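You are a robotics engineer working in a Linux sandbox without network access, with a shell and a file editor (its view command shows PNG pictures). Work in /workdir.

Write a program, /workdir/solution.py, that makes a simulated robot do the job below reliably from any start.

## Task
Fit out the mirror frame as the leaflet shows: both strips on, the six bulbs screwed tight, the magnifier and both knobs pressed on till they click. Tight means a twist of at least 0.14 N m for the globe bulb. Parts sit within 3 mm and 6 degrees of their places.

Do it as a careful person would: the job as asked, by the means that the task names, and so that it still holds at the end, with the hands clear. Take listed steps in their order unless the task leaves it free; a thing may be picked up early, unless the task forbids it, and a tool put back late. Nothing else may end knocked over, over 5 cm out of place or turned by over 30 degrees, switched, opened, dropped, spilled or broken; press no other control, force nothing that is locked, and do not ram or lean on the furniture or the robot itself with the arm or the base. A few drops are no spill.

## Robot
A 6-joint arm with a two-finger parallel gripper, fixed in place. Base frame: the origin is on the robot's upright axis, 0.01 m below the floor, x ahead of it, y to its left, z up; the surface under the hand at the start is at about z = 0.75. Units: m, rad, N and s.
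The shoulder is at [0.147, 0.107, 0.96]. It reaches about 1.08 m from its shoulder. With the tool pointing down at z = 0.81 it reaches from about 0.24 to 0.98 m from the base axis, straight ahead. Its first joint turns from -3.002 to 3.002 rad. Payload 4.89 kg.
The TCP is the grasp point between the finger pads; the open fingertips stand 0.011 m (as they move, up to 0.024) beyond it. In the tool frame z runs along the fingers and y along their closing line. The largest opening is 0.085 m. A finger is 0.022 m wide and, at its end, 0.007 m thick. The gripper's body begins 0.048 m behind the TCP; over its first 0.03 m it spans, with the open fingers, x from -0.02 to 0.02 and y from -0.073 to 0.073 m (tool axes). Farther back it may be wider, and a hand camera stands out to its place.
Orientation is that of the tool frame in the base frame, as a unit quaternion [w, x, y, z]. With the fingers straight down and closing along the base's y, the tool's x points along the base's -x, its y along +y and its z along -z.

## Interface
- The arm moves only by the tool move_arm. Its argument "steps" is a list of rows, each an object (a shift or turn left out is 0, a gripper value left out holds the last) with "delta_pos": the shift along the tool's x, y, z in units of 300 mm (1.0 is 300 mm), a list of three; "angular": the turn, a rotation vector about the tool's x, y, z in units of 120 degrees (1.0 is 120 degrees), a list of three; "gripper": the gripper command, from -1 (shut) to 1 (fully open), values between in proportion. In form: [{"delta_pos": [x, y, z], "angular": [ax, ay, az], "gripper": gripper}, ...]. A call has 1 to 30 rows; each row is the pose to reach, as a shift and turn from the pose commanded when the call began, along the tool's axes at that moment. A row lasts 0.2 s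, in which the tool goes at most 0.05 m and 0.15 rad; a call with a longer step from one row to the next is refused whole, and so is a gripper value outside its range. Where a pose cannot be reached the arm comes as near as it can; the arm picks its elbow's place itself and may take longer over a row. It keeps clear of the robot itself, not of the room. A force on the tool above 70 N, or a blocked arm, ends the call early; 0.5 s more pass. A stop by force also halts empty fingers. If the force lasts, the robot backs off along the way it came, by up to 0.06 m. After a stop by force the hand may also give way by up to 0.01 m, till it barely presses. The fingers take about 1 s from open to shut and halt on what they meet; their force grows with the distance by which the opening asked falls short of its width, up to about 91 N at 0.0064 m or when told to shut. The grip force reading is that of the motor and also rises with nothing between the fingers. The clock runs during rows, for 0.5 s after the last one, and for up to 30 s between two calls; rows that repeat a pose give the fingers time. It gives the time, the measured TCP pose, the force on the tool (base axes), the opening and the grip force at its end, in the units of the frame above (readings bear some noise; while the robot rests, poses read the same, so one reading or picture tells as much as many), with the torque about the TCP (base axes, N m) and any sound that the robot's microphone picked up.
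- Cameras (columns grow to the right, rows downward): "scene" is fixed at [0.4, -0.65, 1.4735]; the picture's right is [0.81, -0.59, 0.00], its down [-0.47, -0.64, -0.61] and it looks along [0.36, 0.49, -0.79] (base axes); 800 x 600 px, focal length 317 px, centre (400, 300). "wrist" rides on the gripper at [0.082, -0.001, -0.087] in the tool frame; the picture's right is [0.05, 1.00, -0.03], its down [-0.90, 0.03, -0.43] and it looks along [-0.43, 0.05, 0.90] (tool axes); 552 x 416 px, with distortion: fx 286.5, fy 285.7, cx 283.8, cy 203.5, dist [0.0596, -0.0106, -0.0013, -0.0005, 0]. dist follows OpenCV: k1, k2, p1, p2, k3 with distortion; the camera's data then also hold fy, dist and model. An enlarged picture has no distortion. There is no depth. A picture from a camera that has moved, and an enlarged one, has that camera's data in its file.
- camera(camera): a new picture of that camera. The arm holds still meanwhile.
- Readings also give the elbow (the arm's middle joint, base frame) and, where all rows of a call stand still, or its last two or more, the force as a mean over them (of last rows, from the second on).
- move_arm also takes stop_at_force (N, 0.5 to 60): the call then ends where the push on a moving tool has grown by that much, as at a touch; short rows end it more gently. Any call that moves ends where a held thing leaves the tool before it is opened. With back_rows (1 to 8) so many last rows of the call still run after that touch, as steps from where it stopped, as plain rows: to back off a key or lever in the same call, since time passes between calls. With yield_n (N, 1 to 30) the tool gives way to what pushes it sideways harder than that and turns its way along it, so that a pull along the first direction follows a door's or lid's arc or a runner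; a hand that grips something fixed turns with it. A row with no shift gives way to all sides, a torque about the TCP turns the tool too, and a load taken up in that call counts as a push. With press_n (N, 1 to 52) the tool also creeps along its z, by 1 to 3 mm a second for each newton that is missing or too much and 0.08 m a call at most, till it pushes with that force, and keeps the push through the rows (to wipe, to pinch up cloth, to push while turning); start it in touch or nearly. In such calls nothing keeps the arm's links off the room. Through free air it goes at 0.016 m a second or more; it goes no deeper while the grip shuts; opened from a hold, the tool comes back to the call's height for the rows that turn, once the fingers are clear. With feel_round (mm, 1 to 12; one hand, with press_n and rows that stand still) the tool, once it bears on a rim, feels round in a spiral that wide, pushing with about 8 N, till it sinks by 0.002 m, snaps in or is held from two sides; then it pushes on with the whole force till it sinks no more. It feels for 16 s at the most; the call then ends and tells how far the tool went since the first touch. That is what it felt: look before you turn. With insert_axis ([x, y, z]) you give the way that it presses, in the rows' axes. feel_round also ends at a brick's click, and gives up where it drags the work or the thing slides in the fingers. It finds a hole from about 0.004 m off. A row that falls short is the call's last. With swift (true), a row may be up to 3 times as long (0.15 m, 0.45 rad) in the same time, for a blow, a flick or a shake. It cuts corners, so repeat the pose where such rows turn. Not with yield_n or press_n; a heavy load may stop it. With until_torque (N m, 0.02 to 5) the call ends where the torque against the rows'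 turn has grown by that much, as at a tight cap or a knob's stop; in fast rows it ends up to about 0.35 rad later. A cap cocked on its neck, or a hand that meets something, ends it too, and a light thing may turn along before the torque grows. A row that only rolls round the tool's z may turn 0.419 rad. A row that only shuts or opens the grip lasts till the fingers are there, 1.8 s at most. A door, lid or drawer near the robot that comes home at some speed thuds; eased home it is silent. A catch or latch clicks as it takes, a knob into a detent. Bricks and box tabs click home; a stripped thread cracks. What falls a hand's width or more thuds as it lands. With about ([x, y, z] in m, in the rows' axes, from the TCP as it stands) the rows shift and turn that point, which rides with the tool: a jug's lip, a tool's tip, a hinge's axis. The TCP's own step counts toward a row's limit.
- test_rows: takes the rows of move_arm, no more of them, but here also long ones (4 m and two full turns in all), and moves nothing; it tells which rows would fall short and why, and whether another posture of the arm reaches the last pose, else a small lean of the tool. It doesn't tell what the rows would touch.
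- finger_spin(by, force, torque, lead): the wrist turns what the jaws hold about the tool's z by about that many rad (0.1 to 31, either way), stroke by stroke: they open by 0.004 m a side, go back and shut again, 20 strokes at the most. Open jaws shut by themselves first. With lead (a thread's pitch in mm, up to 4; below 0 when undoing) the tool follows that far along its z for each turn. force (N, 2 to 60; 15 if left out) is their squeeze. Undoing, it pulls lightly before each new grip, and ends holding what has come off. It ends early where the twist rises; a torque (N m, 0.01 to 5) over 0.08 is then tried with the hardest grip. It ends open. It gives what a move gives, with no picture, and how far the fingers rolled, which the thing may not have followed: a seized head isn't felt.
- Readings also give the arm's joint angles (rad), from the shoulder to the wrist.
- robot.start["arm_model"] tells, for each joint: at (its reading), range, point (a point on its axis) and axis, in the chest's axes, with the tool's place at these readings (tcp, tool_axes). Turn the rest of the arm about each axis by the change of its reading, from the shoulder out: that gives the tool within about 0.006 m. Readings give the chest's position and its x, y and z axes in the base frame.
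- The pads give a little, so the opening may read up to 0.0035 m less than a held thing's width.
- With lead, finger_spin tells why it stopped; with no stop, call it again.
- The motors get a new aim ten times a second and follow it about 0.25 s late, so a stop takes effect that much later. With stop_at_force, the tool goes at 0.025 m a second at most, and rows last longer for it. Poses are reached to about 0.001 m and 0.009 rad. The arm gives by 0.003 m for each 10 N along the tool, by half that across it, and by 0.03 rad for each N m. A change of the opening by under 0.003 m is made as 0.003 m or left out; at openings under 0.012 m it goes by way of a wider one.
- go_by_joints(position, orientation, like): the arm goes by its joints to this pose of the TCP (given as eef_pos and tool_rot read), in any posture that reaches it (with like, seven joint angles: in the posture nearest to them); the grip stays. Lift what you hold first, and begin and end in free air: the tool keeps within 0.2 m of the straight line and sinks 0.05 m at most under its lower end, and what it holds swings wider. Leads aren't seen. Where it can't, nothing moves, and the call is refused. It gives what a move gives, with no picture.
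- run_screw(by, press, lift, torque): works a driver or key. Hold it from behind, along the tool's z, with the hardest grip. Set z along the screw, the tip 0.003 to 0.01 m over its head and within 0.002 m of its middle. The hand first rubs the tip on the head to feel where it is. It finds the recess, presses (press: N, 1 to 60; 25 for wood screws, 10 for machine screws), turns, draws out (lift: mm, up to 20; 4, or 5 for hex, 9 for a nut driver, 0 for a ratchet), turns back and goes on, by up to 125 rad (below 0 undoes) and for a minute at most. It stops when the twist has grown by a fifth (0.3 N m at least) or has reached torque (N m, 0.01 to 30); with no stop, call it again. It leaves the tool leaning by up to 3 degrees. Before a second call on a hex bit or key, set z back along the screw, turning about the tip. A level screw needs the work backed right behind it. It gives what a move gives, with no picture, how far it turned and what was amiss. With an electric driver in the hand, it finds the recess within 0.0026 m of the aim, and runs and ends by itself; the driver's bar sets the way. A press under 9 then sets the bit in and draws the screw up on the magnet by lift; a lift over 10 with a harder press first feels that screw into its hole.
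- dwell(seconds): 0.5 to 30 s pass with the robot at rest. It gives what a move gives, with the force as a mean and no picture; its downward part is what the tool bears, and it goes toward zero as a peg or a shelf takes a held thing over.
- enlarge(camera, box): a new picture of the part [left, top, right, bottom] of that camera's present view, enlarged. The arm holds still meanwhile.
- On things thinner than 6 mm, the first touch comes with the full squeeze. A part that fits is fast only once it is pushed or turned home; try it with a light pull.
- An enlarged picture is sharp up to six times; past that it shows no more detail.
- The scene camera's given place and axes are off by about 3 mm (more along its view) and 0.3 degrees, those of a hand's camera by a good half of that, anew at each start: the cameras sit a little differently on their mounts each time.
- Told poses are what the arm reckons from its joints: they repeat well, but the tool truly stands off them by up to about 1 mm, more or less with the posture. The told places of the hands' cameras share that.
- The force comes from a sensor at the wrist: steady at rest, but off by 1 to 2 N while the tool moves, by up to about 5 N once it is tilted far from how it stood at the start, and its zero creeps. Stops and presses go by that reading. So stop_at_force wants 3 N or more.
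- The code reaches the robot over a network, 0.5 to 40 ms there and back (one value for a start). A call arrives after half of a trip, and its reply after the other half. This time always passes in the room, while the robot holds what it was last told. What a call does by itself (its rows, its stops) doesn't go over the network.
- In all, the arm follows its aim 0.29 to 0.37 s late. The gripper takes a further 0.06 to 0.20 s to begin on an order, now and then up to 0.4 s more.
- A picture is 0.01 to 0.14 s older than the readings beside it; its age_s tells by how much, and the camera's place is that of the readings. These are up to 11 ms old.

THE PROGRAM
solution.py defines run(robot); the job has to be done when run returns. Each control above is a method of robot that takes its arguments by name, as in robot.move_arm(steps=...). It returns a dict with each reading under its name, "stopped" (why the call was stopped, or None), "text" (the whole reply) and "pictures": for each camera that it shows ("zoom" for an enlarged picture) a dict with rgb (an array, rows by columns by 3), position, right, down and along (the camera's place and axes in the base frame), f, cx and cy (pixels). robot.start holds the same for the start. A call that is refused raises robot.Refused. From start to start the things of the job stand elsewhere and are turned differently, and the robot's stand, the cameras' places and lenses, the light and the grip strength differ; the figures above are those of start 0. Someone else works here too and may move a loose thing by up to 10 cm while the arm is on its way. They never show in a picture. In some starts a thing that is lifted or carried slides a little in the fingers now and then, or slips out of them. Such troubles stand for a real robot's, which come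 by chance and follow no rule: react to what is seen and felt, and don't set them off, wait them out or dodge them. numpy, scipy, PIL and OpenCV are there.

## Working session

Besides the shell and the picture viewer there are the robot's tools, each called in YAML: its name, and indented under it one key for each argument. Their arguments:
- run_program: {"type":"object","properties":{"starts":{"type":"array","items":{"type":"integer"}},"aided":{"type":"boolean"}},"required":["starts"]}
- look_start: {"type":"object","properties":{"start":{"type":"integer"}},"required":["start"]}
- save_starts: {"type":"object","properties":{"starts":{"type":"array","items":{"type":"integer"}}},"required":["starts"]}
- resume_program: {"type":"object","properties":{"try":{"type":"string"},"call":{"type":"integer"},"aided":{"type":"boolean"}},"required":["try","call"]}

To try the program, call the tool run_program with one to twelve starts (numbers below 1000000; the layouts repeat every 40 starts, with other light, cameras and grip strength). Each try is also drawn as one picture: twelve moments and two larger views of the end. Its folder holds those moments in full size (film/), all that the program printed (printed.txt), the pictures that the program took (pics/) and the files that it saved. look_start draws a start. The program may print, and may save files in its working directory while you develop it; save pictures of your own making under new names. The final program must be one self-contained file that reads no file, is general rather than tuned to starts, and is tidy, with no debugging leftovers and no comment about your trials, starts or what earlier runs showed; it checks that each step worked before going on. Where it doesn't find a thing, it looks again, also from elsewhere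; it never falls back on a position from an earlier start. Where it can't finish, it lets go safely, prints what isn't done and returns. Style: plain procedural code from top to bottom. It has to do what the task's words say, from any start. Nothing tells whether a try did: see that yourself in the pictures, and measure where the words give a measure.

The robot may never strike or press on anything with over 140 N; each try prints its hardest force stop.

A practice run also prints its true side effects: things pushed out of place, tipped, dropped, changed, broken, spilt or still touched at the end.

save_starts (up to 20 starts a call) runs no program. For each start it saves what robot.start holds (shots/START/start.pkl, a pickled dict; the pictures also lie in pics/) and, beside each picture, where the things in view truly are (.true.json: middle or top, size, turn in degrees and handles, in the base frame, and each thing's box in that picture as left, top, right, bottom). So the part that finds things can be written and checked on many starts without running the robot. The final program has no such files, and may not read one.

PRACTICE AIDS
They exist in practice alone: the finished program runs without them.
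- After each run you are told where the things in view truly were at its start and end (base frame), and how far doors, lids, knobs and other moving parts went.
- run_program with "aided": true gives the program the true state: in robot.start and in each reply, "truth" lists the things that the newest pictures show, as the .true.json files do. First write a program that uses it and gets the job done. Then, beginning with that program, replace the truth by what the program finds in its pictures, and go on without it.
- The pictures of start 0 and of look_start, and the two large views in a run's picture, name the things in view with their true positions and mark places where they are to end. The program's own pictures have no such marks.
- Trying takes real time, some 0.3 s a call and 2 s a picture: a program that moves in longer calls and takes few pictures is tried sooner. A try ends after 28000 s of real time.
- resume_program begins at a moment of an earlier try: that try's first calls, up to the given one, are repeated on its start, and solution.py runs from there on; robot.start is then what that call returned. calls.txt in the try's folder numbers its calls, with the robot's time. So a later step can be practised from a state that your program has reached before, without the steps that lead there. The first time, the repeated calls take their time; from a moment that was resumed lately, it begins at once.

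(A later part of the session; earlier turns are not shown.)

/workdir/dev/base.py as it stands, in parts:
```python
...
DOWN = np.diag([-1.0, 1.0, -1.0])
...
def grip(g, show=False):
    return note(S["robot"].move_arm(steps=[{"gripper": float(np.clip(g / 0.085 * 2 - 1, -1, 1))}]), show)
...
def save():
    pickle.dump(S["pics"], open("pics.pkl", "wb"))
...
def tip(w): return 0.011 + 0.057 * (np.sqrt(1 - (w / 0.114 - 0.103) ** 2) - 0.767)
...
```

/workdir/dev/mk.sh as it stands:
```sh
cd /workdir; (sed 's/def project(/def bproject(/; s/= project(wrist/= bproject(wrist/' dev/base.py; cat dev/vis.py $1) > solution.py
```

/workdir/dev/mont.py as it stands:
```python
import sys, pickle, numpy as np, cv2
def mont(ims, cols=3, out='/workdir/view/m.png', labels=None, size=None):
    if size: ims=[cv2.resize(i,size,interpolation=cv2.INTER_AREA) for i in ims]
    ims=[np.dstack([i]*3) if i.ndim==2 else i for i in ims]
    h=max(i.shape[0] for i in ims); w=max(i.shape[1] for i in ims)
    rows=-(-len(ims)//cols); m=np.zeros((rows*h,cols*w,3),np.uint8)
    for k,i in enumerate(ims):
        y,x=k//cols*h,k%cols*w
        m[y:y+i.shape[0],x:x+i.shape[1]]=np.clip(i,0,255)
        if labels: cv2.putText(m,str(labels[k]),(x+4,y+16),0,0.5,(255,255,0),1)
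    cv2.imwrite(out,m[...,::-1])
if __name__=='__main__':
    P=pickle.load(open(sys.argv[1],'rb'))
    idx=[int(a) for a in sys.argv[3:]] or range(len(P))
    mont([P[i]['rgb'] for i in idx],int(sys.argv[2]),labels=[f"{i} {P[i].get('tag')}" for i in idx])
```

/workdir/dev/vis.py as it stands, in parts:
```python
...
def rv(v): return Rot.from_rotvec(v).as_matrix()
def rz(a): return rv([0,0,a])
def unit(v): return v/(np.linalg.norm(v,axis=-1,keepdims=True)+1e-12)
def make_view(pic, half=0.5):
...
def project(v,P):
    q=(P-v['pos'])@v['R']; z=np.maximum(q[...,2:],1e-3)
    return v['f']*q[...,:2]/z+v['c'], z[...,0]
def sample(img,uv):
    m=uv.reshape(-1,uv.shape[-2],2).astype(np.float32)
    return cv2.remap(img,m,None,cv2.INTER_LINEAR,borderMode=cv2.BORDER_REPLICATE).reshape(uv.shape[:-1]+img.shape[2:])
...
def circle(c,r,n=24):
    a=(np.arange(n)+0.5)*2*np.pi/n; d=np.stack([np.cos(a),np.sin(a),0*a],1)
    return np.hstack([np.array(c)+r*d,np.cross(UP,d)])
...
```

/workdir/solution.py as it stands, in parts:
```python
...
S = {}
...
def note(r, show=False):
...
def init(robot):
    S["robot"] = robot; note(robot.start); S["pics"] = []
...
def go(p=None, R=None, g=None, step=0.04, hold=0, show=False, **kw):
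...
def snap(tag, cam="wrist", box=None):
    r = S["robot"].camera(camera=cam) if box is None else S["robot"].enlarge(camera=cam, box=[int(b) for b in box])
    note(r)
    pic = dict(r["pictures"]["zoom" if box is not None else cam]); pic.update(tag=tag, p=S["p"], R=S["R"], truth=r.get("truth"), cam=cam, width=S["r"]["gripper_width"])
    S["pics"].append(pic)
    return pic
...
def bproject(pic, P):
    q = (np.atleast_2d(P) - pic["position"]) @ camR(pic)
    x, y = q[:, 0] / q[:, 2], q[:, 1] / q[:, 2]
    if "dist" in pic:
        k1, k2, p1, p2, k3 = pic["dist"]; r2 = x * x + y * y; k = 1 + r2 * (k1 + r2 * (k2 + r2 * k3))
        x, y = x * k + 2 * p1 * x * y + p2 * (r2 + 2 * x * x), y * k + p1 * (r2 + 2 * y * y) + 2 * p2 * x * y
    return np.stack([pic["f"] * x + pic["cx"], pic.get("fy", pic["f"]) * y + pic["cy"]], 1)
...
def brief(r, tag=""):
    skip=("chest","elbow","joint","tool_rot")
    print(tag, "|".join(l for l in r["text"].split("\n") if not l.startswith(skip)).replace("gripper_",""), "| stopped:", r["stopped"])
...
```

run_program:
  starts: [0]
  aided: true

```text
start 0: the program ran to its end; ended at 136 s after 91 calls; force stops 0; side effects: the hand isn't clear of glam bulb2; picture: runs/007_start0/film.png
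truly, at the start (base frame, m): mirror frame middle [0.721, 0.148, 0.769], turned -100.0 degrees; socket strip middle [0.671, 0.373, 0.761], turned 77.0 degrees; socket strip middle [0.711, -0.088, 0.761], turned 89.0 degrees; globe bulb middle [0.551, 0.456, 0.771], turned -102.0 degrees; globe bulb middle [0.712, 0.472, 0.774], turned 155.0 degrees; globe bulb middle [0.804, 0.445, 0.794], turned 36.0 degrees; globe bulb middle [0.592, -0.262, 0.769], turned 31.0 degrees; globe bulb middle [0.7, -0.314, 0.768], turned 150.0 degrees; globe bulb middle [0.823, -0.181, 0.772], turned 96.0 degrees; dimmer knob middle [0.513, -0.24, 0.758], turned -128.0 degrees; magnifier middle [0.649, -0.152, 0.764], turned -12.0 degrees; bulb board middle [0.689, -0.147, 0.762], turned -102.0 degrees
truly, at the end (base frame, m): mirror frame middle [0.721, 0.148, 0.769], turned -100.0 degrees; socket strip middle [0.671, 0.373, 0.761], turned 77.0 degrees; socket strip middle [0.701, 0.026, 0.782], turned 80.0 degrees; globe bulb middle [0.551, 0.456, 0.771], turned -102.0 degrees; globe bulb middle [0.779, 0.013, 0.816], turned 36.0 degrees; globe bulb middle [0.592, -0.262, 0.769], turned 31.0 degrees; globe bulb middle [0.7, -0.314, 0.768], turned 150.0 degrees; globe bulb middle [0.823, -0.181, 0.772], turned 96.0 degrees; dimmer knob middle [0.642, 0.224, 0.785], turned -128.0 degrees; magnifier middle [0.632, 0.163, 0.779], turned -12.0 degrees; bulb board middle [0.689, -0.147, 0.762], turned -102.0 degrees; mirror leaflet middle [1.041, 0.084, 0.882], turned -87.0 degrees; soap dispenser middle [0.909, -0.386, 0.832], turned 172.0 degrees
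 None
down t: 107.6|eef_pos: [0.642, 0.2222, 0.8194]|ft_force: [0.0, 0.1, 0.6]|ft_torque: [-0.01, 0.02, 0.02]|width: 0.0|force: 67.5|stopped in row 9: the force on the tool changed by as much as was asked; the commanded pose now lies on the row's line, as far along as the tool got | stopped: stopped in row 9: the force on the tool changed by as much as was asked; the commanded pose now lies on the row's line, as far along as the tool got
p30 t: 109.2|eef_pos: [0.6422, 0.2223, 0.819]|ft_force: [-7.9, -1.9, 29.8]|mean force: [-6.22, -1.32, 23.53]|ft_torque: [0.06, 0.23, 0.03]|width: 0.0|force: 81.2 | stopped: None
p50 t: 110.8|eef_pos: [0.6421, 0.2222, 0.8187]|ft_force: [-12.6, -2.5, 49.1]|mean force: [-11.88, -2.42, 46.2]|ft_torque: [-0.05, 0.42, 0.03]|width: 0.0|force: 81.2|heard: snap | stopped: None
p5 t: 113.5|eef_pos: [0.6421, 0.2227, 0.8182]|ft_force: [-1.3, -1.3, 5.0]|mean force: [-3.53, -1.82, 9.79]|ft_torque: [0.12, 0.12, 0.0]|width: 0.0|force: 80.8 | stopped: None
bulb t: 122.9|eef_pos: [0.8044, 0.445, 0.8129]|ft_force: [-0.2, -0.5, 0.7]|mean force: [-0.16, -0.45, 0.58]|ft_torque: [0.06, -0.02, -0.01]|width: 0.0452|force: 22.8 | stopped: None
[0.7801 0.0128 0.8421]
down t: 132.2|eef_pos: [0.7797, 0.0126, 0.8348]|ft_force: [0.0, 0.5, 0.4]|ft_torque: [-0.12, -0.04, -0.01]|width: 0.0452|force: 21.1|stopped in row 10: the force on the tool changed by as much as was asked; the commanded pose now lies on the row's line, as far along as the tool got | stopped: stopped in row 10: the force on the tool changed by as much as was asked; the commanded pose now lies on the row's line, as far along as the tool got
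[{'name': 'globe bulb', 'centre': [0.551, 0.456, 0.771], 'size': [0.046, 0.046, 0.077], 'yaw': -102.0, 'tilt': 85, 'foot_top_z': [0.739, 0.802]}, {'name': 'globe bulb', 'centre': [0.712, 0.472, 0.774], 'size': [0.046, 0.046, 0.077], 'yaw': 155.0, 'tilt': 71, 'foot_top_z': [0.738, 0.809]}, {'name': 'globe bulb', 'centre': [0.779, 0.013, 0.816], 'size': [0.046, 0.046, 0.077], 'yaw': 36.0, 'tilt': 0, 'foot_top_z': [0.778, 0.855]}, {'name': 'globe bulb', 'centre': [0.592, -0.262, 0.769], 'size': [0.046, 0.046, 0.077], 'yaw': 31.0, 'tilt': 79, 'foot_top_z': [0.734, 0.804]}, {'name': 'globe bulb', 'centre': [0.7, -0.314, 0.768], 'size': [0.046, 0.046, 0.077], 'yaw': 150.0, 'tilt': 71, 'foot_top_z': [0.733, 0.802]}, {'name': 'globe bulb', 'centre': [0.823, -0.181, 0.772], 'size': [0.046, 0.046, 0.077], 'yaw': 96.0, 'tilt': 90, 'foot_top_z': [0.739, 0.804]}]
```

```bash
cd /workdir && head -22 runs/007_start0/printed.txt | sed 's/stopped in row.*| stopped/STOP/; s/: the force on.*//; s/ft_torque[^|]*|//' | cut -c1-260; tail -8 runs/007_start0/calls.txt; python3 - <<'EOF'
import sys; sys.path.insert(0,'/workdir/dev')
from mont import *
P=pickle.load(open('runs/007_start0/pics.pkl','rb'))
P=[P[i] for i in (9,11,12,13,14,15,16,17,18)]
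mont([p['rgb'] for p in P],3,labels=[p['tag'] for p in P],size=(414,312))
EOF
```

```text
cal 0.9244170340253683 0.00015968159384510523 [  721.2908   147.323    776.     -1735.2402  1025.4672    -1.8073     3.2451    -3.9268     0.3622     1.7495    -0.3728] [0.0399 0.0366 0.1408 1.8904 1.8935 0.2634 0.2688 0.5636 0.6912 1.0141 1.703 ]
strip t: 32.7|eef_pos: [0.711, -0.0887, 0.7802]|ft_force: [0.1, 0.4, 0.4]|mean force: [-0.09, 0.2, 0.47]|width: 0.0432|force: 52.7 | stopped: None
down t: 40.7|eef_pos: [0.7014, 0.0258, 0.8008]|ft_force: [-0.2, 0.5, 0.3]|width: 0.0432|force: 52.9|STOP: stopped in row 11
[0.7011 0.0259 0.8001]
press t: 42.3|eef_pos: [0.7015, 0.0258, 0.8007]|ft_force: [-4.5, -0.5, 15.2]|mean force: [-3.25, 0.36, 12.27]|width: 0.0432|force: 52.3 | stopped: None
mag t: 52.6|eef_pos: [0.6495, -0.1517, 0.7853]|ft_force: [0.2, -0.2, 1.8]|mean force: [0.07, -0.4, 1.33]|width: 0.0532|force: 52.3 | stopped: None
[0.6323 0.1621 0.7964]
down t: 61.5|eef_pos: [0.6319, 0.1621, 0.8012]|ft_force: [-0.2, 0.0, 0.2]|width: 0.0532|force: 52.2|STOP: stopped in row 12
p10 t: 63.1|eef_pos: [0.6322, 0.1623, 0.801]|ft_force: [-1.4, 0.7, 9.2]|mean force: [-1.27, 0.45, 8.59]|width: 0.0532|force: 52.5 | stopped: None
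p20 t: 64.8|eef_pos: [0.6323, 0.1623, 0.8009]|ft_force: [-2.9, 2.1, 19.7]|mean force: [-2.78, 1.54, 18.03]|width: 0.0532|force: 52.5 | stopped: None
down t: 72.1|eef_pos: [0.6322, 0.1617, 0.813]|ft_force: [0.1, 0.0, 1.0]|width: 0.0|force: 72.1|STOP: stopped in row 10
p30 t: 73.7|eef_pos: [0.6326, 0.1619, 0.8127]|ft_force: [-8.3, -0.2, 31.5]|mean force: [-5.95, -0.08, 24.0]|width: 0.0|force: 80.9 | stopped: None
p50 t: 75.3|eef_pos: [0.6323, 0.1621, 0.8115]|ft_force: [-12.4, -1.0, 48.0]|mean force: [-12.15, -0.68, 45.68]|width: 0.0|force: 81.1|heard: snap | stopped: None
p5 t: 77.9|eef_pos: [0.6323, 0.1621, 0.8117]|ft_force: [-1.2, 0.1, 5.7]|mean force: [-2.35, -0.08, 10.13]|width: 0.0|force: 80.6 | stopped: None
knob t: 88.5|eef_pos: [0.5127, -0.2392, 0.7799]|ft_force: [-0.1, -0.5, 0.5]|mean force: [0.01, 0.08, 0.62]|width: 0.0264|force: 42.9 | stopped: None
[0.6423 0.2228 0.7998]
down t: 98.1|eef_pos: [0.6422, 0.2232, 0.8083]|ft_force: [-0.8, 0.5, 1.4]|width: 0.0264|force: 43.6|STOP: stopped in row 10
p10 t: 99.7|eef_pos: [0.6423, 0.2233, 0.8082]|ft_force: [-2.7, 0.2, 10.6]|mean force: [-3.05, 0.45, 8.99]|width: 0.0264|force: 43.0 | stopped: None
p20 t: 101.3|eef_pos: [0.6423, 0.2233, 0.8081]|ft_force: [-7.8, 0.5, 19.8]|mean force: [-6.89, 0.64, 18.47]|width: 0.0264|force: 42.9 | stopped: None
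down t: 107.6|eef_pos: [0.642, 0.2222, 0.8194]|ft_force: [0.0, 0.1, 0.6]|width: 0.0|force: 67.5|STOP: stopped in row 9
p30 t: 109.2|eef_pos: [0.6422, 0.2223, 0.819]|ft_force: [-7.9, -1.9, 29.8]|mean force: [-6.22, -1.32, 23.53]|width: 0.0|force: 81.2 | stopped: None
p50 t: 110.8|eef_pos: [0.6421, 0.2222, 0.8187]|ft_force: [-12.6, -2.5, 49.1]|mean force: [-11.88, -2.42, 46.2]|width: 0.0|force: 81.2|heard: snap | stopped: None
84 127.1 s move_arm
85 128.5 s move_arm
86 129.7 s move_arm
87 132.2 s move_arm
88 132.2 s enlarge
89 133.5 s move_arm
90 136.0 s dwell
91 136.0 s enlarge
```

View /workdir/view/m.png

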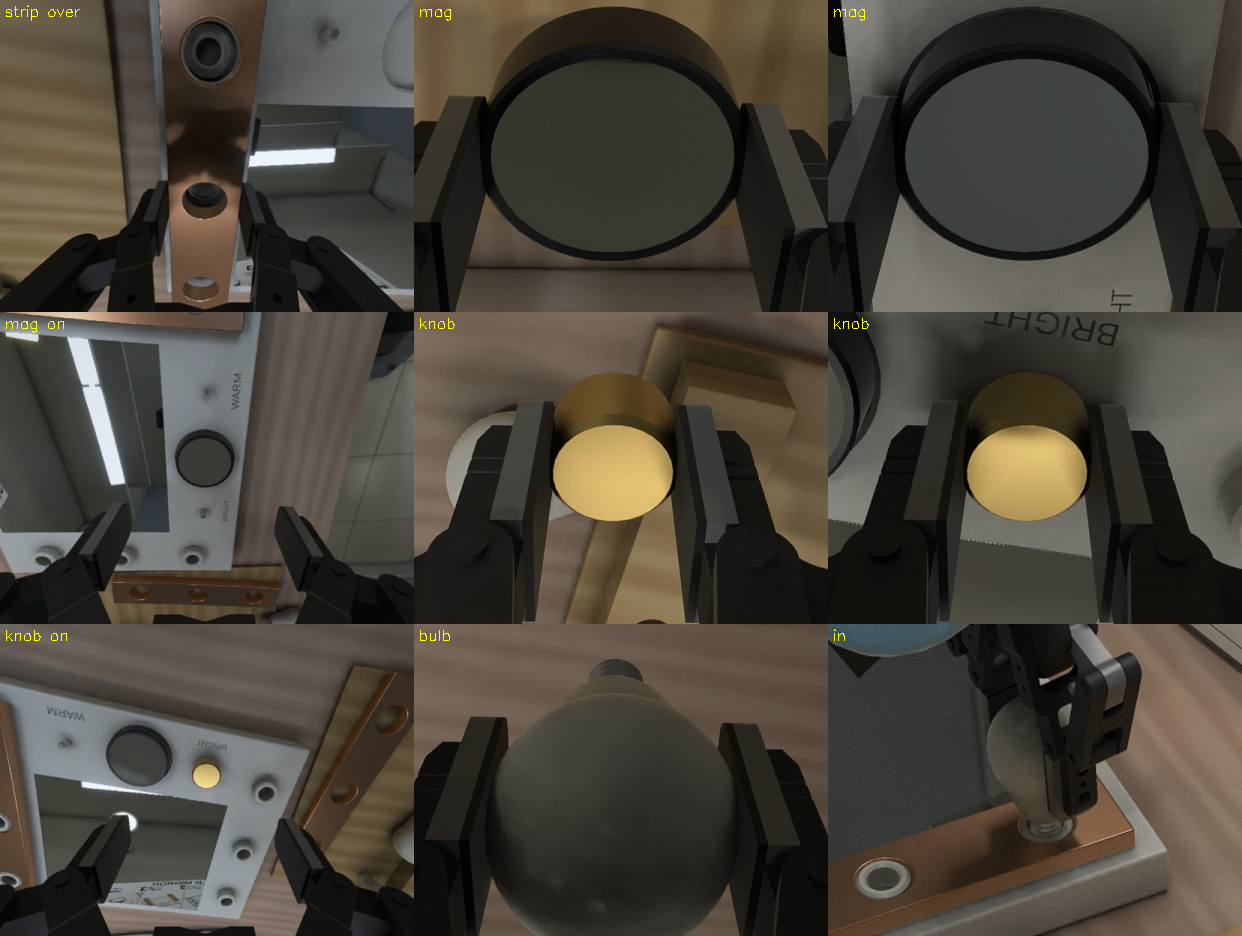

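```bash
cd /workdir
cat > dev/e5.py <<'EOF'
def run(robot):
    init(robot)
    def state():
        t=snap("x","scene",[340,200,420,260])["truth"]
        print([(q["centre"],q["yaw"],q["tilt"],q["foot_top_z"]) for q in t if q["name"] in("globe bulb","mirror frame") and abs(q["centre"][1]-.08)<.1])
    for k in range(6):
        t0=time.time()
        r=note(robot.finger_spin(by=3.14,force=15,torque=0.2,lead=2.8)); brief(r,"spin%.0f"%(time.time()-t0)); state()
        if "rose" in r["text"] or r["stopped"]: break
    go(S["p"]+[0,0,.1],g=.07); state()
EOF
sh dev/mk.sh dev/e5.py
```

```text
(no output)
```

resume_program:
  try: "007_start0"
  call: 90
  aided: true

```text
start 0: the program ran to its end; ended at 251 s after 14 calls; force stops 0; side effects: none; picture: runs/008_start0/film.png
truly, at the start (base frame, m): mirror frame middle [0.721, 0.148, 0.769], turned -100.0 degrees; socket strip middle [0.671, 0.373, 0.761], turned 77.0 degrees; socket strip middle [0.711, -0.088, 0.761], turned 89.0 degrees; globe bulb middle [0.551, 0.456, 0.771], turned -102.0 degrees; globe bulb middle [0.712, 0.472, 0.774], turned 155.0 degrees; globe bulb middle [0.804, 0.445, 0.794], turned 36.0 degrees; globe bulb middle [0.592, -0.262, 0.769], turned 31.0 degrees; globe bulb middle [0.7, -0.314, 0.768], turned 150.0 degrees; globe bulb middle [0.823, -0.181, 0.772], turned 96.0 degrees; dimmer knob middle [0.513, -0.24, 0.758], turned -128.0 degrees; magnifier middle [0.649, -0.152, 0.764], turned -12.0 degrees; bulb board middle [0.689, -0.147, 0.762], turned -102.0 degrees
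truly, at the end (base frame, m): mirror frame middle [0.731, 0.153, 0.769], turned -103.0 degrees; socket strip middle [0.671, 0.373, 0.761], turned 77.0 degrees; socket strip middle [0.703, 0.032, 0.782], turned 77.0 degrees; globe bulb middle [0.551, 0.456, 0.771], turned -102.0 degrees; globe bulb middle [0.712, 0.472, 0.774], turned 155.0 degrees; globe bulb middle [0.781, 0.015, 0.809], turned 165.0 degrees; globe bulb middle [0.592, -0.262, 0.769], turned 31.0 degrees; globe bulb middle [0.7, -0.314, 0.768], turned 150.0 degrees; globe bulb middle [0.823, -0.181, 0.772], turned 96.0 degrees; dimmer knob middle [0.657, 0.233, 0.785], turned -131.0 degrees; magnifier middle [0.643, 0.173, 0.779], turned -16.0 degrees; bulb board middle [0.689, -0.147, 0.762], turned -102.0 degrees; mirror leaflet middle [1.041, 0.084, 0.882], turned -87.0 degrees
spin23 t: 154.8|eef_pos: [0.7795, 0.0129, 0.8343]|ft_force: [-0.3, -0.6, -0.2]|mean force: [-0.19, -0.4, 0.51]|ft_torque: [0.06, -0.01, 0.0]|width: 0.0644|force: 0.1|fingers rolled: 3.142|strokes: 3 | stopped: None
[([0.721, 0.148, 0.769], -100.0, 0, [0.75, 0.788]), ([0.779, 0.013, 0.815], -143.0, 0, [0.776, 0.853])]
spin24 t: 174.0|eef_pos: [0.7803, 0.0129, 0.8332]|ft_force: [-0.5, -0.1, 0.4]|mean force: [-0.35, -0.1, 0.7]|ft_torque: [0.01, -0.06, 0.01]|width: 0.0644|force: 0.1|fingers rolled: 3.142|strokes: 3 | stopped: None
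[([0.721, 0.148, 0.769], -100.0, 0, [0.75, 0.788]), ([0.78, 0.013, 0.814], 36.0, 0, [0.775, 0.852])]
spin29 t: 193.2|eef_pos: [0.7806, 0.0135, 0.8325]|ft_force: [0.0, -0.1, 0.4]|mean force: [-0.19, -0.1, 0.41]|ft_torque: [0.01, 0.02, 0.0]|width: 0.0644|force: 0.3|fingers rolled: 3.142|strokes: 3 | stopped: None
[([0.722, 0.148, 0.769], -99.0, 0, [0.75, 0.788]), ([0.78, 0.014, 0.812], -143.0, 0, [0.774, 0.851])]
spin29 t: 212.6|eef_pos: [0.781, 0.0139, 0.8321]|ft_force: [-0.2, 0.2, 0.6]|mean force: [-0.14, -0.02, 0.68]|ft_torque: [-0.02, -0.02, 0.0]|width: 0.0644|force: 0.1|fingers rolled: 3.142|strokes: 3 | stopped: None
[([0.722, 0.149, 0.769], -99.0, 0, [0.75, 0.788]), ([0.781, 0.014, 0.811], 37.0, 0, [0.772, 0.849])]
spin26 t: 233.0|eef_pos: [0.7802, 0.0134, 0.8316]|ft_force: [-0.2, -0.4, 0.3]|mean force: [-0.26, -0.25, 0.08]|ft_torque: [0.06, -0.03, 0.0]|width: 0.0644|force: 0.1|fingers rolled: 3.142|strokes: 3 | stopped: None
[([0.722, 0.149, 0.769], -99.0, 0, [0.75, 0.788]), ([0.781, 0.014, 0.809], -142.0, 0, [0.771, 0.848])]
spin23 t: 249.8|eef_pos: [0.7814, 0.0145, 0.8317]|ft_force: [-0.3, -0.3, 0.7]|mean force: [-0.2, 0.05, 0.41]|ft_torque: [0.03, -0.03, 0.01]|width: 0.0644|force: 0.3|fingers rolled: 0.681|strokes: 2|stopped: the twist at the wrist rose to the torque asked for | stopped: the twist at the wrist rose to the torque asked for
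[([0.731, 0.153, 0.769], -103.0, 0, [0.75, 0.788]), ([0.781, 0.015, 0.809], 165.0, 0, [0.77, 0.847])]
[([0.731, 0.153, 0.769], -103.0, 0, [0.75, 0.788]), ([0.781, 0.015, 0.809], 165.0, 0, [0.77, 0.847])]
```

```bash
cd /workdir && cat > dev/e6.py <<'EOF'
def roll(a,step,**kw):
    n=int(np.ceil(abs(a)/step))
    return note(S["robot"].move_arm(steps=[{"angular":[0,0,a*k/n/np.radians(120)]} for k in range(1,n+1)],**kw))
def run(robot):
    init(robot)
    def state():
        t=snap("x","scene",[340,200,420,260])["truth"]
        print([(q["centre"],q["yaw"],q["tilt"]) for q in t if q["name"] in("globe bulb","mirror frame") and abs(q["centre"][1]-.08)<.1])
    def b(r): print(r["t"],r["eef_pos"],r["ft_force"],r["ft_torque"],r["gripper_force"],r["joint angles"][6],(r["stopped"] or "")[:60],r.get("heard"))
    j=lambda: S["r"]["joint angles"][6]
    for a in (5.5,5.5,4.6):
        t0=time.time()
        roll(-2.8-j(),.41); b(grip(.042)); b(roll(a,.4,press_n=3,until_torque=.1)); state(); print(time.time()-t0)
        if a>5: grip(.056)
    for k in range(24):
        r=roll(.05,.05); print(r["ft_force"],r["ft_torque"][2],j(),r.get("heard"))
        if abs(r["ft_torque"][2])>.1: state()
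    grip(.056); go(S["p"]+[0,0,.1]); state()
EOF
sh dev/mk.sh dev/e6.py
```

```text
(no output)
```

resume_program:
  try: "007_start0"
  call: 90
  aided: true

```text
start 0: the program ran to its end; ended at 186 s after 48 calls; force stops 0; side effects: none; picture: runs/009_start0/film.png
truly, at the start (base frame, m): mirror frame middle [0.721, 0.148, 0.769], turned -100.0 degrees; socket strip middle [0.671, 0.373, 0.761], turned 77.0 degrees; socket strip middle [0.711, -0.088, 0.761], turned 89.0 degrees; globe bulb middle [0.551, 0.456, 0.771], turned -102.0 degrees; globe bulb middle [0.712, 0.472, 0.774], turned 155.0 degrees; globe bulb middle [0.804, 0.445, 0.794], turned 36.0 degrees; globe bulb middle [0.592, -0.262, 0.769], turned 31.0 degrees; globe bulb middle [0.7, -0.314, 0.768], turned 150.0 degrees; globe bulb middle [0.823, -0.181, 0.772], turned 96.0 degrees; dimmer knob middle [0.513, -0.24, 0.758], turned -128.0 degrees; magnifier middle [0.649, -0.152, 0.764], turned -12.0 degrees; bulb board middle [0.689, -0.147, 0.762], turned -102.0 degrees
truly, at the end (base frame, m): mirror frame middle [0.721, 0.148, 0.769], turned -100.0 degrees; socket strip middle [0.671, 0.373, 0.761], turned 77.0 degrees; socket strip middle [0.701, 0.026, 0.782], turned 80.0 degrees; globe bulb middle [0.551, 0.456, 0.771], turned -102.0 degrees; globe bulb middle [0.712, 0.472, 0.774], turned 155.0 degrees; globe bulb middle [0.779, 0.013, 0.809], turned 166.0 degrees; globe bulb middle [0.592, -0.262, 0.769], turned 31.0 degrees; globe bulb middle [0.7, -0.314, 0.768], turned 150.0 degrees; globe bulb middle [0.823, -0.181, 0.772], turned 96.0 degrees; dimmer knob middle [0.642, 0.224, 0.785], turned -128.0 degrees; magnifier middle [0.632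, 0.163, 0.779], turned -12.0 degrees; bulb board middle [0.689, -0.147, 0.762], turned -102.0 degrees; mirror leaflet middle [1.041, 0.084, 0.882], turned -87.0 degrees
139.2 [0.7794, 0.0126, 0.8356] [-0.7, -0.3, 0.2] [0.02, -0.08, 0.01] 19.2 -2.8  None
143.5 [0.7794, 0.0127, 0.8331] [0.2, -0.4, 1.0] [0.05, -0.03, 0.0] 18.7 2.705  None
[([0.721, 0.148, 0.769], -100.0, 0), ([0.779, 0.013, 0.814], 81.0, 0)]
13.185688018798828
149.5 [0.7797, 0.0126, 0.833] [-0.4, -0.1, 0.8] [0.02, -0.05, 0.0] 14.2 -2.8  None
153.8 [0.78, 0.0129, 0.8302] [0.6, -0.4, 1.3] [0.01, -0.02, 0.0] 14.5 2.702  None
[([0.721, 0.148, 0.769], -100.0, 0), ([0.779, 0.013, 0.811], 125.0, 0)]
13.7778902053833
159.7 [0.7797, 0.0128, 0.8299] [-0.3, -0.1, 0.4] [-0.01, -0.05, 0.0] 21.7 -2.805  None
163.9 [0.7796, 0.0128, 0.8278] [-0.5, 0.1, 3.2] [0.0, -0.04, 0.03] 22.0 1.799  None
[([0.721, 0.148, 0.769], -100.0, 0), ([0.78, 0.013, 0.809], -138.0, 0)]
12.299307346343994
[-0.1, 0.0, 3.1] 0.03 1.848 None
[-0.6, -0.1, 2.8] 0.03 1.897 None
[-0.4, -0.4, 2.7] 0.02 1.948 None
[0.1, -0.1, 0.7] -0.02 1.995 None
[-0.6, -0.5, 0.2] -0.01 2.044 None
[-0.2, -0.2, 0.0] 0.01 2.093 None
[-0.1, -0.6, 0.5] 0.02 2.143 None
[0.0, -0.2, 0.5] 0.03 2.192 None
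[-0.6, 0.3, 0.3] 0.03 2.246 None
[-0.6, 0.0, 0.5] 0.01 2.293 None
[-0.4, 0.0, 0.2] 0.03 2.344 None
[-0.2, 0.3, 0.7] 0.05 2.398 None
[-0.8, 0.0, 0.5] 0.05 2.442 None
[-0.3, -0.2, 0.4] 0.07 2.496 None
[-0.6, 0.1, 0.9] 0.06 2.543 None
[-0.3, 0.2, 0.7] 0.09 2.592 None
[-0.4, -0.5, 0.5] 0.07 2.641 None
[-0.5, 0.2, 0.3] 0.11 2.693 None
[([0.721, 0.148, 0.769], -100.0, 0), ([0.78, 0.013, 0.809], 171.0, 0)]
[-0.3, 0.1, 0.3] 0.11 2.742 None
[([0.721, 0.148, 0.769], -100.0, 0), ([0.78, 0.013, 0.809], 168.0, 0)]
[-0.6, 0.2, 0.3] 0.36 2.782 None
[([0.721, 0.148, 0.769], -100.0, 0), ([0.78, 0.013, 0.809], 166.0, 0)]
[-0.2, -0.7, 0.5] 0.56 2.829 None
[([0.721, 0.148, 0.769], -100.0, 0), ([0.78, 0.013, 0.809], 166.0, 0)]
[-0.3, -0.5, 0.1] 0.35 2.882 None
[([0.721, 0.148, 0.769], -100.0, 0), ([0.78, 0.013, 0.809], 166.0, 0)]
[-0.5, 0.1, 0.3] 0.37 2.93 None
[([0.721, 0.148, 0.769], -100.0, 0), ([0.78, 0.013, 0.809], 166.0, 0)]
[-0.2, -0.6, 0.9] 0.57 2.979 None
[([0.721, 0.148, 0.769], -100.0, 0), ([0.779, 0.013, 0.809], 166.0, 0)]
[([0.721, 0.148, 0.769], -100.0, 0), ([0.779, 0.013, 0.809], 166.0, 0)]
```

```bash
cd /workdir
cat > dev/e7.py <<'EOF'
def scene_zoom(tag,P,h=66):
    u,v=bproject(S["robot"].start["pictures"]["scene"],P)[0]
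    return snap(tag,"scene",[u-h,v-h*.75,u+h,v+h*.75])
def run(robot):
    init(robot)
    sc=robot.start["pictures"]["scene"]
    P=np.array([0.55,-0.2,1.2]); d=unit(sc["position"]-P)
    x=unit(np.cross([0,0,1],d)); z=np.cross(x,d); z=z if z[2]<0 else -z
    R=np.array([-d,np.cross(z,-d),z]).T
    go(P+.06*z,R,hold=3); scene_zoom("open",P); grip(.05); scene_zoom("w50",P)
    go(P+.06*z,R@rz(np.pi/2),hold=3); scene_zoom("side",P,85)
    c=[0.649,-0.152]; w=.053; R0=rz(np.radians(80))@DOWN
    go([*c,0.9],R0,g=w+0.016); go([*c,.765+tip(w)],R0); grip(w-0.005); go([*c,1.0]); go(P,R); R2=R@rv([0,-1.0,0]); go(P,R2,hold=2); scene_zoom("under",P+.02*R2[:,2],30)
    go(P,R); go([*c,.9],R0); go([*c,.765+tip(w)],R0); grip(.07); go([*c,.9])
    R0=rz(np.radians(-1.1))@DOWN
    go([.711,-.088,.9],R0,g=.06); go([.711,-.088,.758+tip(.043)],R0); grip(.038); go([.711,-.088,1.0]); go(P,R); go(P,R2,hold=2); scene_zoom("under",P+.02*R2[:,2],45)
    save()
EOF
sh dev/mk.sh dev/e7.py
```

```text
(no output)
```

run_program:
  starts: [0]
  aided: true

```text
start 0: the program ran to its end; ended at 37 s after 25 calls; force stops 0; side effects: none; picture: runs/010_start0/film.png
truly, at the start (base frame, m): mirror frame middle [0.721, 0.148, 0.769], turned -100.0 degrees; socket strip middle [0.671, 0.373, 0.761], turned 77.0 degrees; socket strip middle [0.711, -0.088, 0.761], turned 89.0 degrees; globe bulb middle [0.551, 0.456, 0.771], turned -102.0 degrees; globe bulb middle [0.712, 0.472, 0.774], turned 155.0 degrees; globe bulb middle [0.804, 0.445, 0.794], turned 36.0 degrees; globe bulb middle [0.592, -0.262, 0.769], turned 31.0 degrees; globe bulb middle [0.7, -0.314, 0.768], turned 150.0 degrees; globe bulb middle [0.823, -0.181, 0.772], turned 96.0 degrees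; dimmer knob middle [0.513, -0.24, 0.758], turned -128.0 degrees; magnifier middle [0.649, -0.152, 0.764], turned -12.0 degrees; bulb board middle [0.689, -0.147, 0.762], turned -102.0 degrees
truly, at the end (base frame, m): mirror frame middle [0.721, 0.148, 0.769], turned -100.0 degrees; socket strip middle [0.671, 0.373, 0.761], turned 77.0 degrees; socket strip middle [0.711, -0.088, 0.761], turned 89.0 degrees; globe bulb middle [0.551, 0.456, 0.771], turned -102.0 degrees; globe bulb middle [0.712, 0.472, 0.774], turned 155.0 degrees; globe bulb middle [0.804, 0.445, 0.794], turned 36.0 degrees; dimmer knob middle [0.774, 0.548, 0.763], turned 132.0 degrees; globe bulb middle [0.592, -0.262, 0.769], turned 31.0 degrees; globe bulb middle [0.7, -0.314, 0.768], turned 150.0 degrees; globe bulb middle [0.823, -0.181, 0.772], turned 96.0 degrees; dimmer knob middle [0.513, -0.24, 0.758], turned -128.0 degrees; magnifier middle [0.649, -0.152, 0.764], turned -12.0 degrees
```

```bash
cd /workdir && python3 - <<'EOF'
import sys,glob; sys.path.insert(0,'/workdir/dev')
from vis import *; from mont import mont
P=pickle.load(open(sorted(glob.glob('runs/*_start0'))[-1]+'/pics.pkl','rb'))
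ims=[]
for p,ax in zip(P[:3],(1,1,0)):
    v=make_view(p); res=.0005
    A,Z=np.meshgrid(np.arange(-.11,.13,res),np.arange(-.2,.04,res))
    im=sample((255*(v['rgb']/255)**.6).astype(np.uint8),project(v,p['p']+A[...,None]*p['R'][:,ax]+Z[...,None]*p['R'][:,2])[0])
    for a in range(-11,13):
        for z in range(-20,4): cv2.circle(im,(int((a+11)*20),int((z+20)*20)),2 if a%5==0 and z%5==0 else 0,(0,255,0) if a==z==0 else (255,0,0),-1)
    ims.append(im)
mont(ims+[cv2.resize(p['rgb'],(480,360)) for p in P[3:]],3)
EOF
```

```text
(no output)
```

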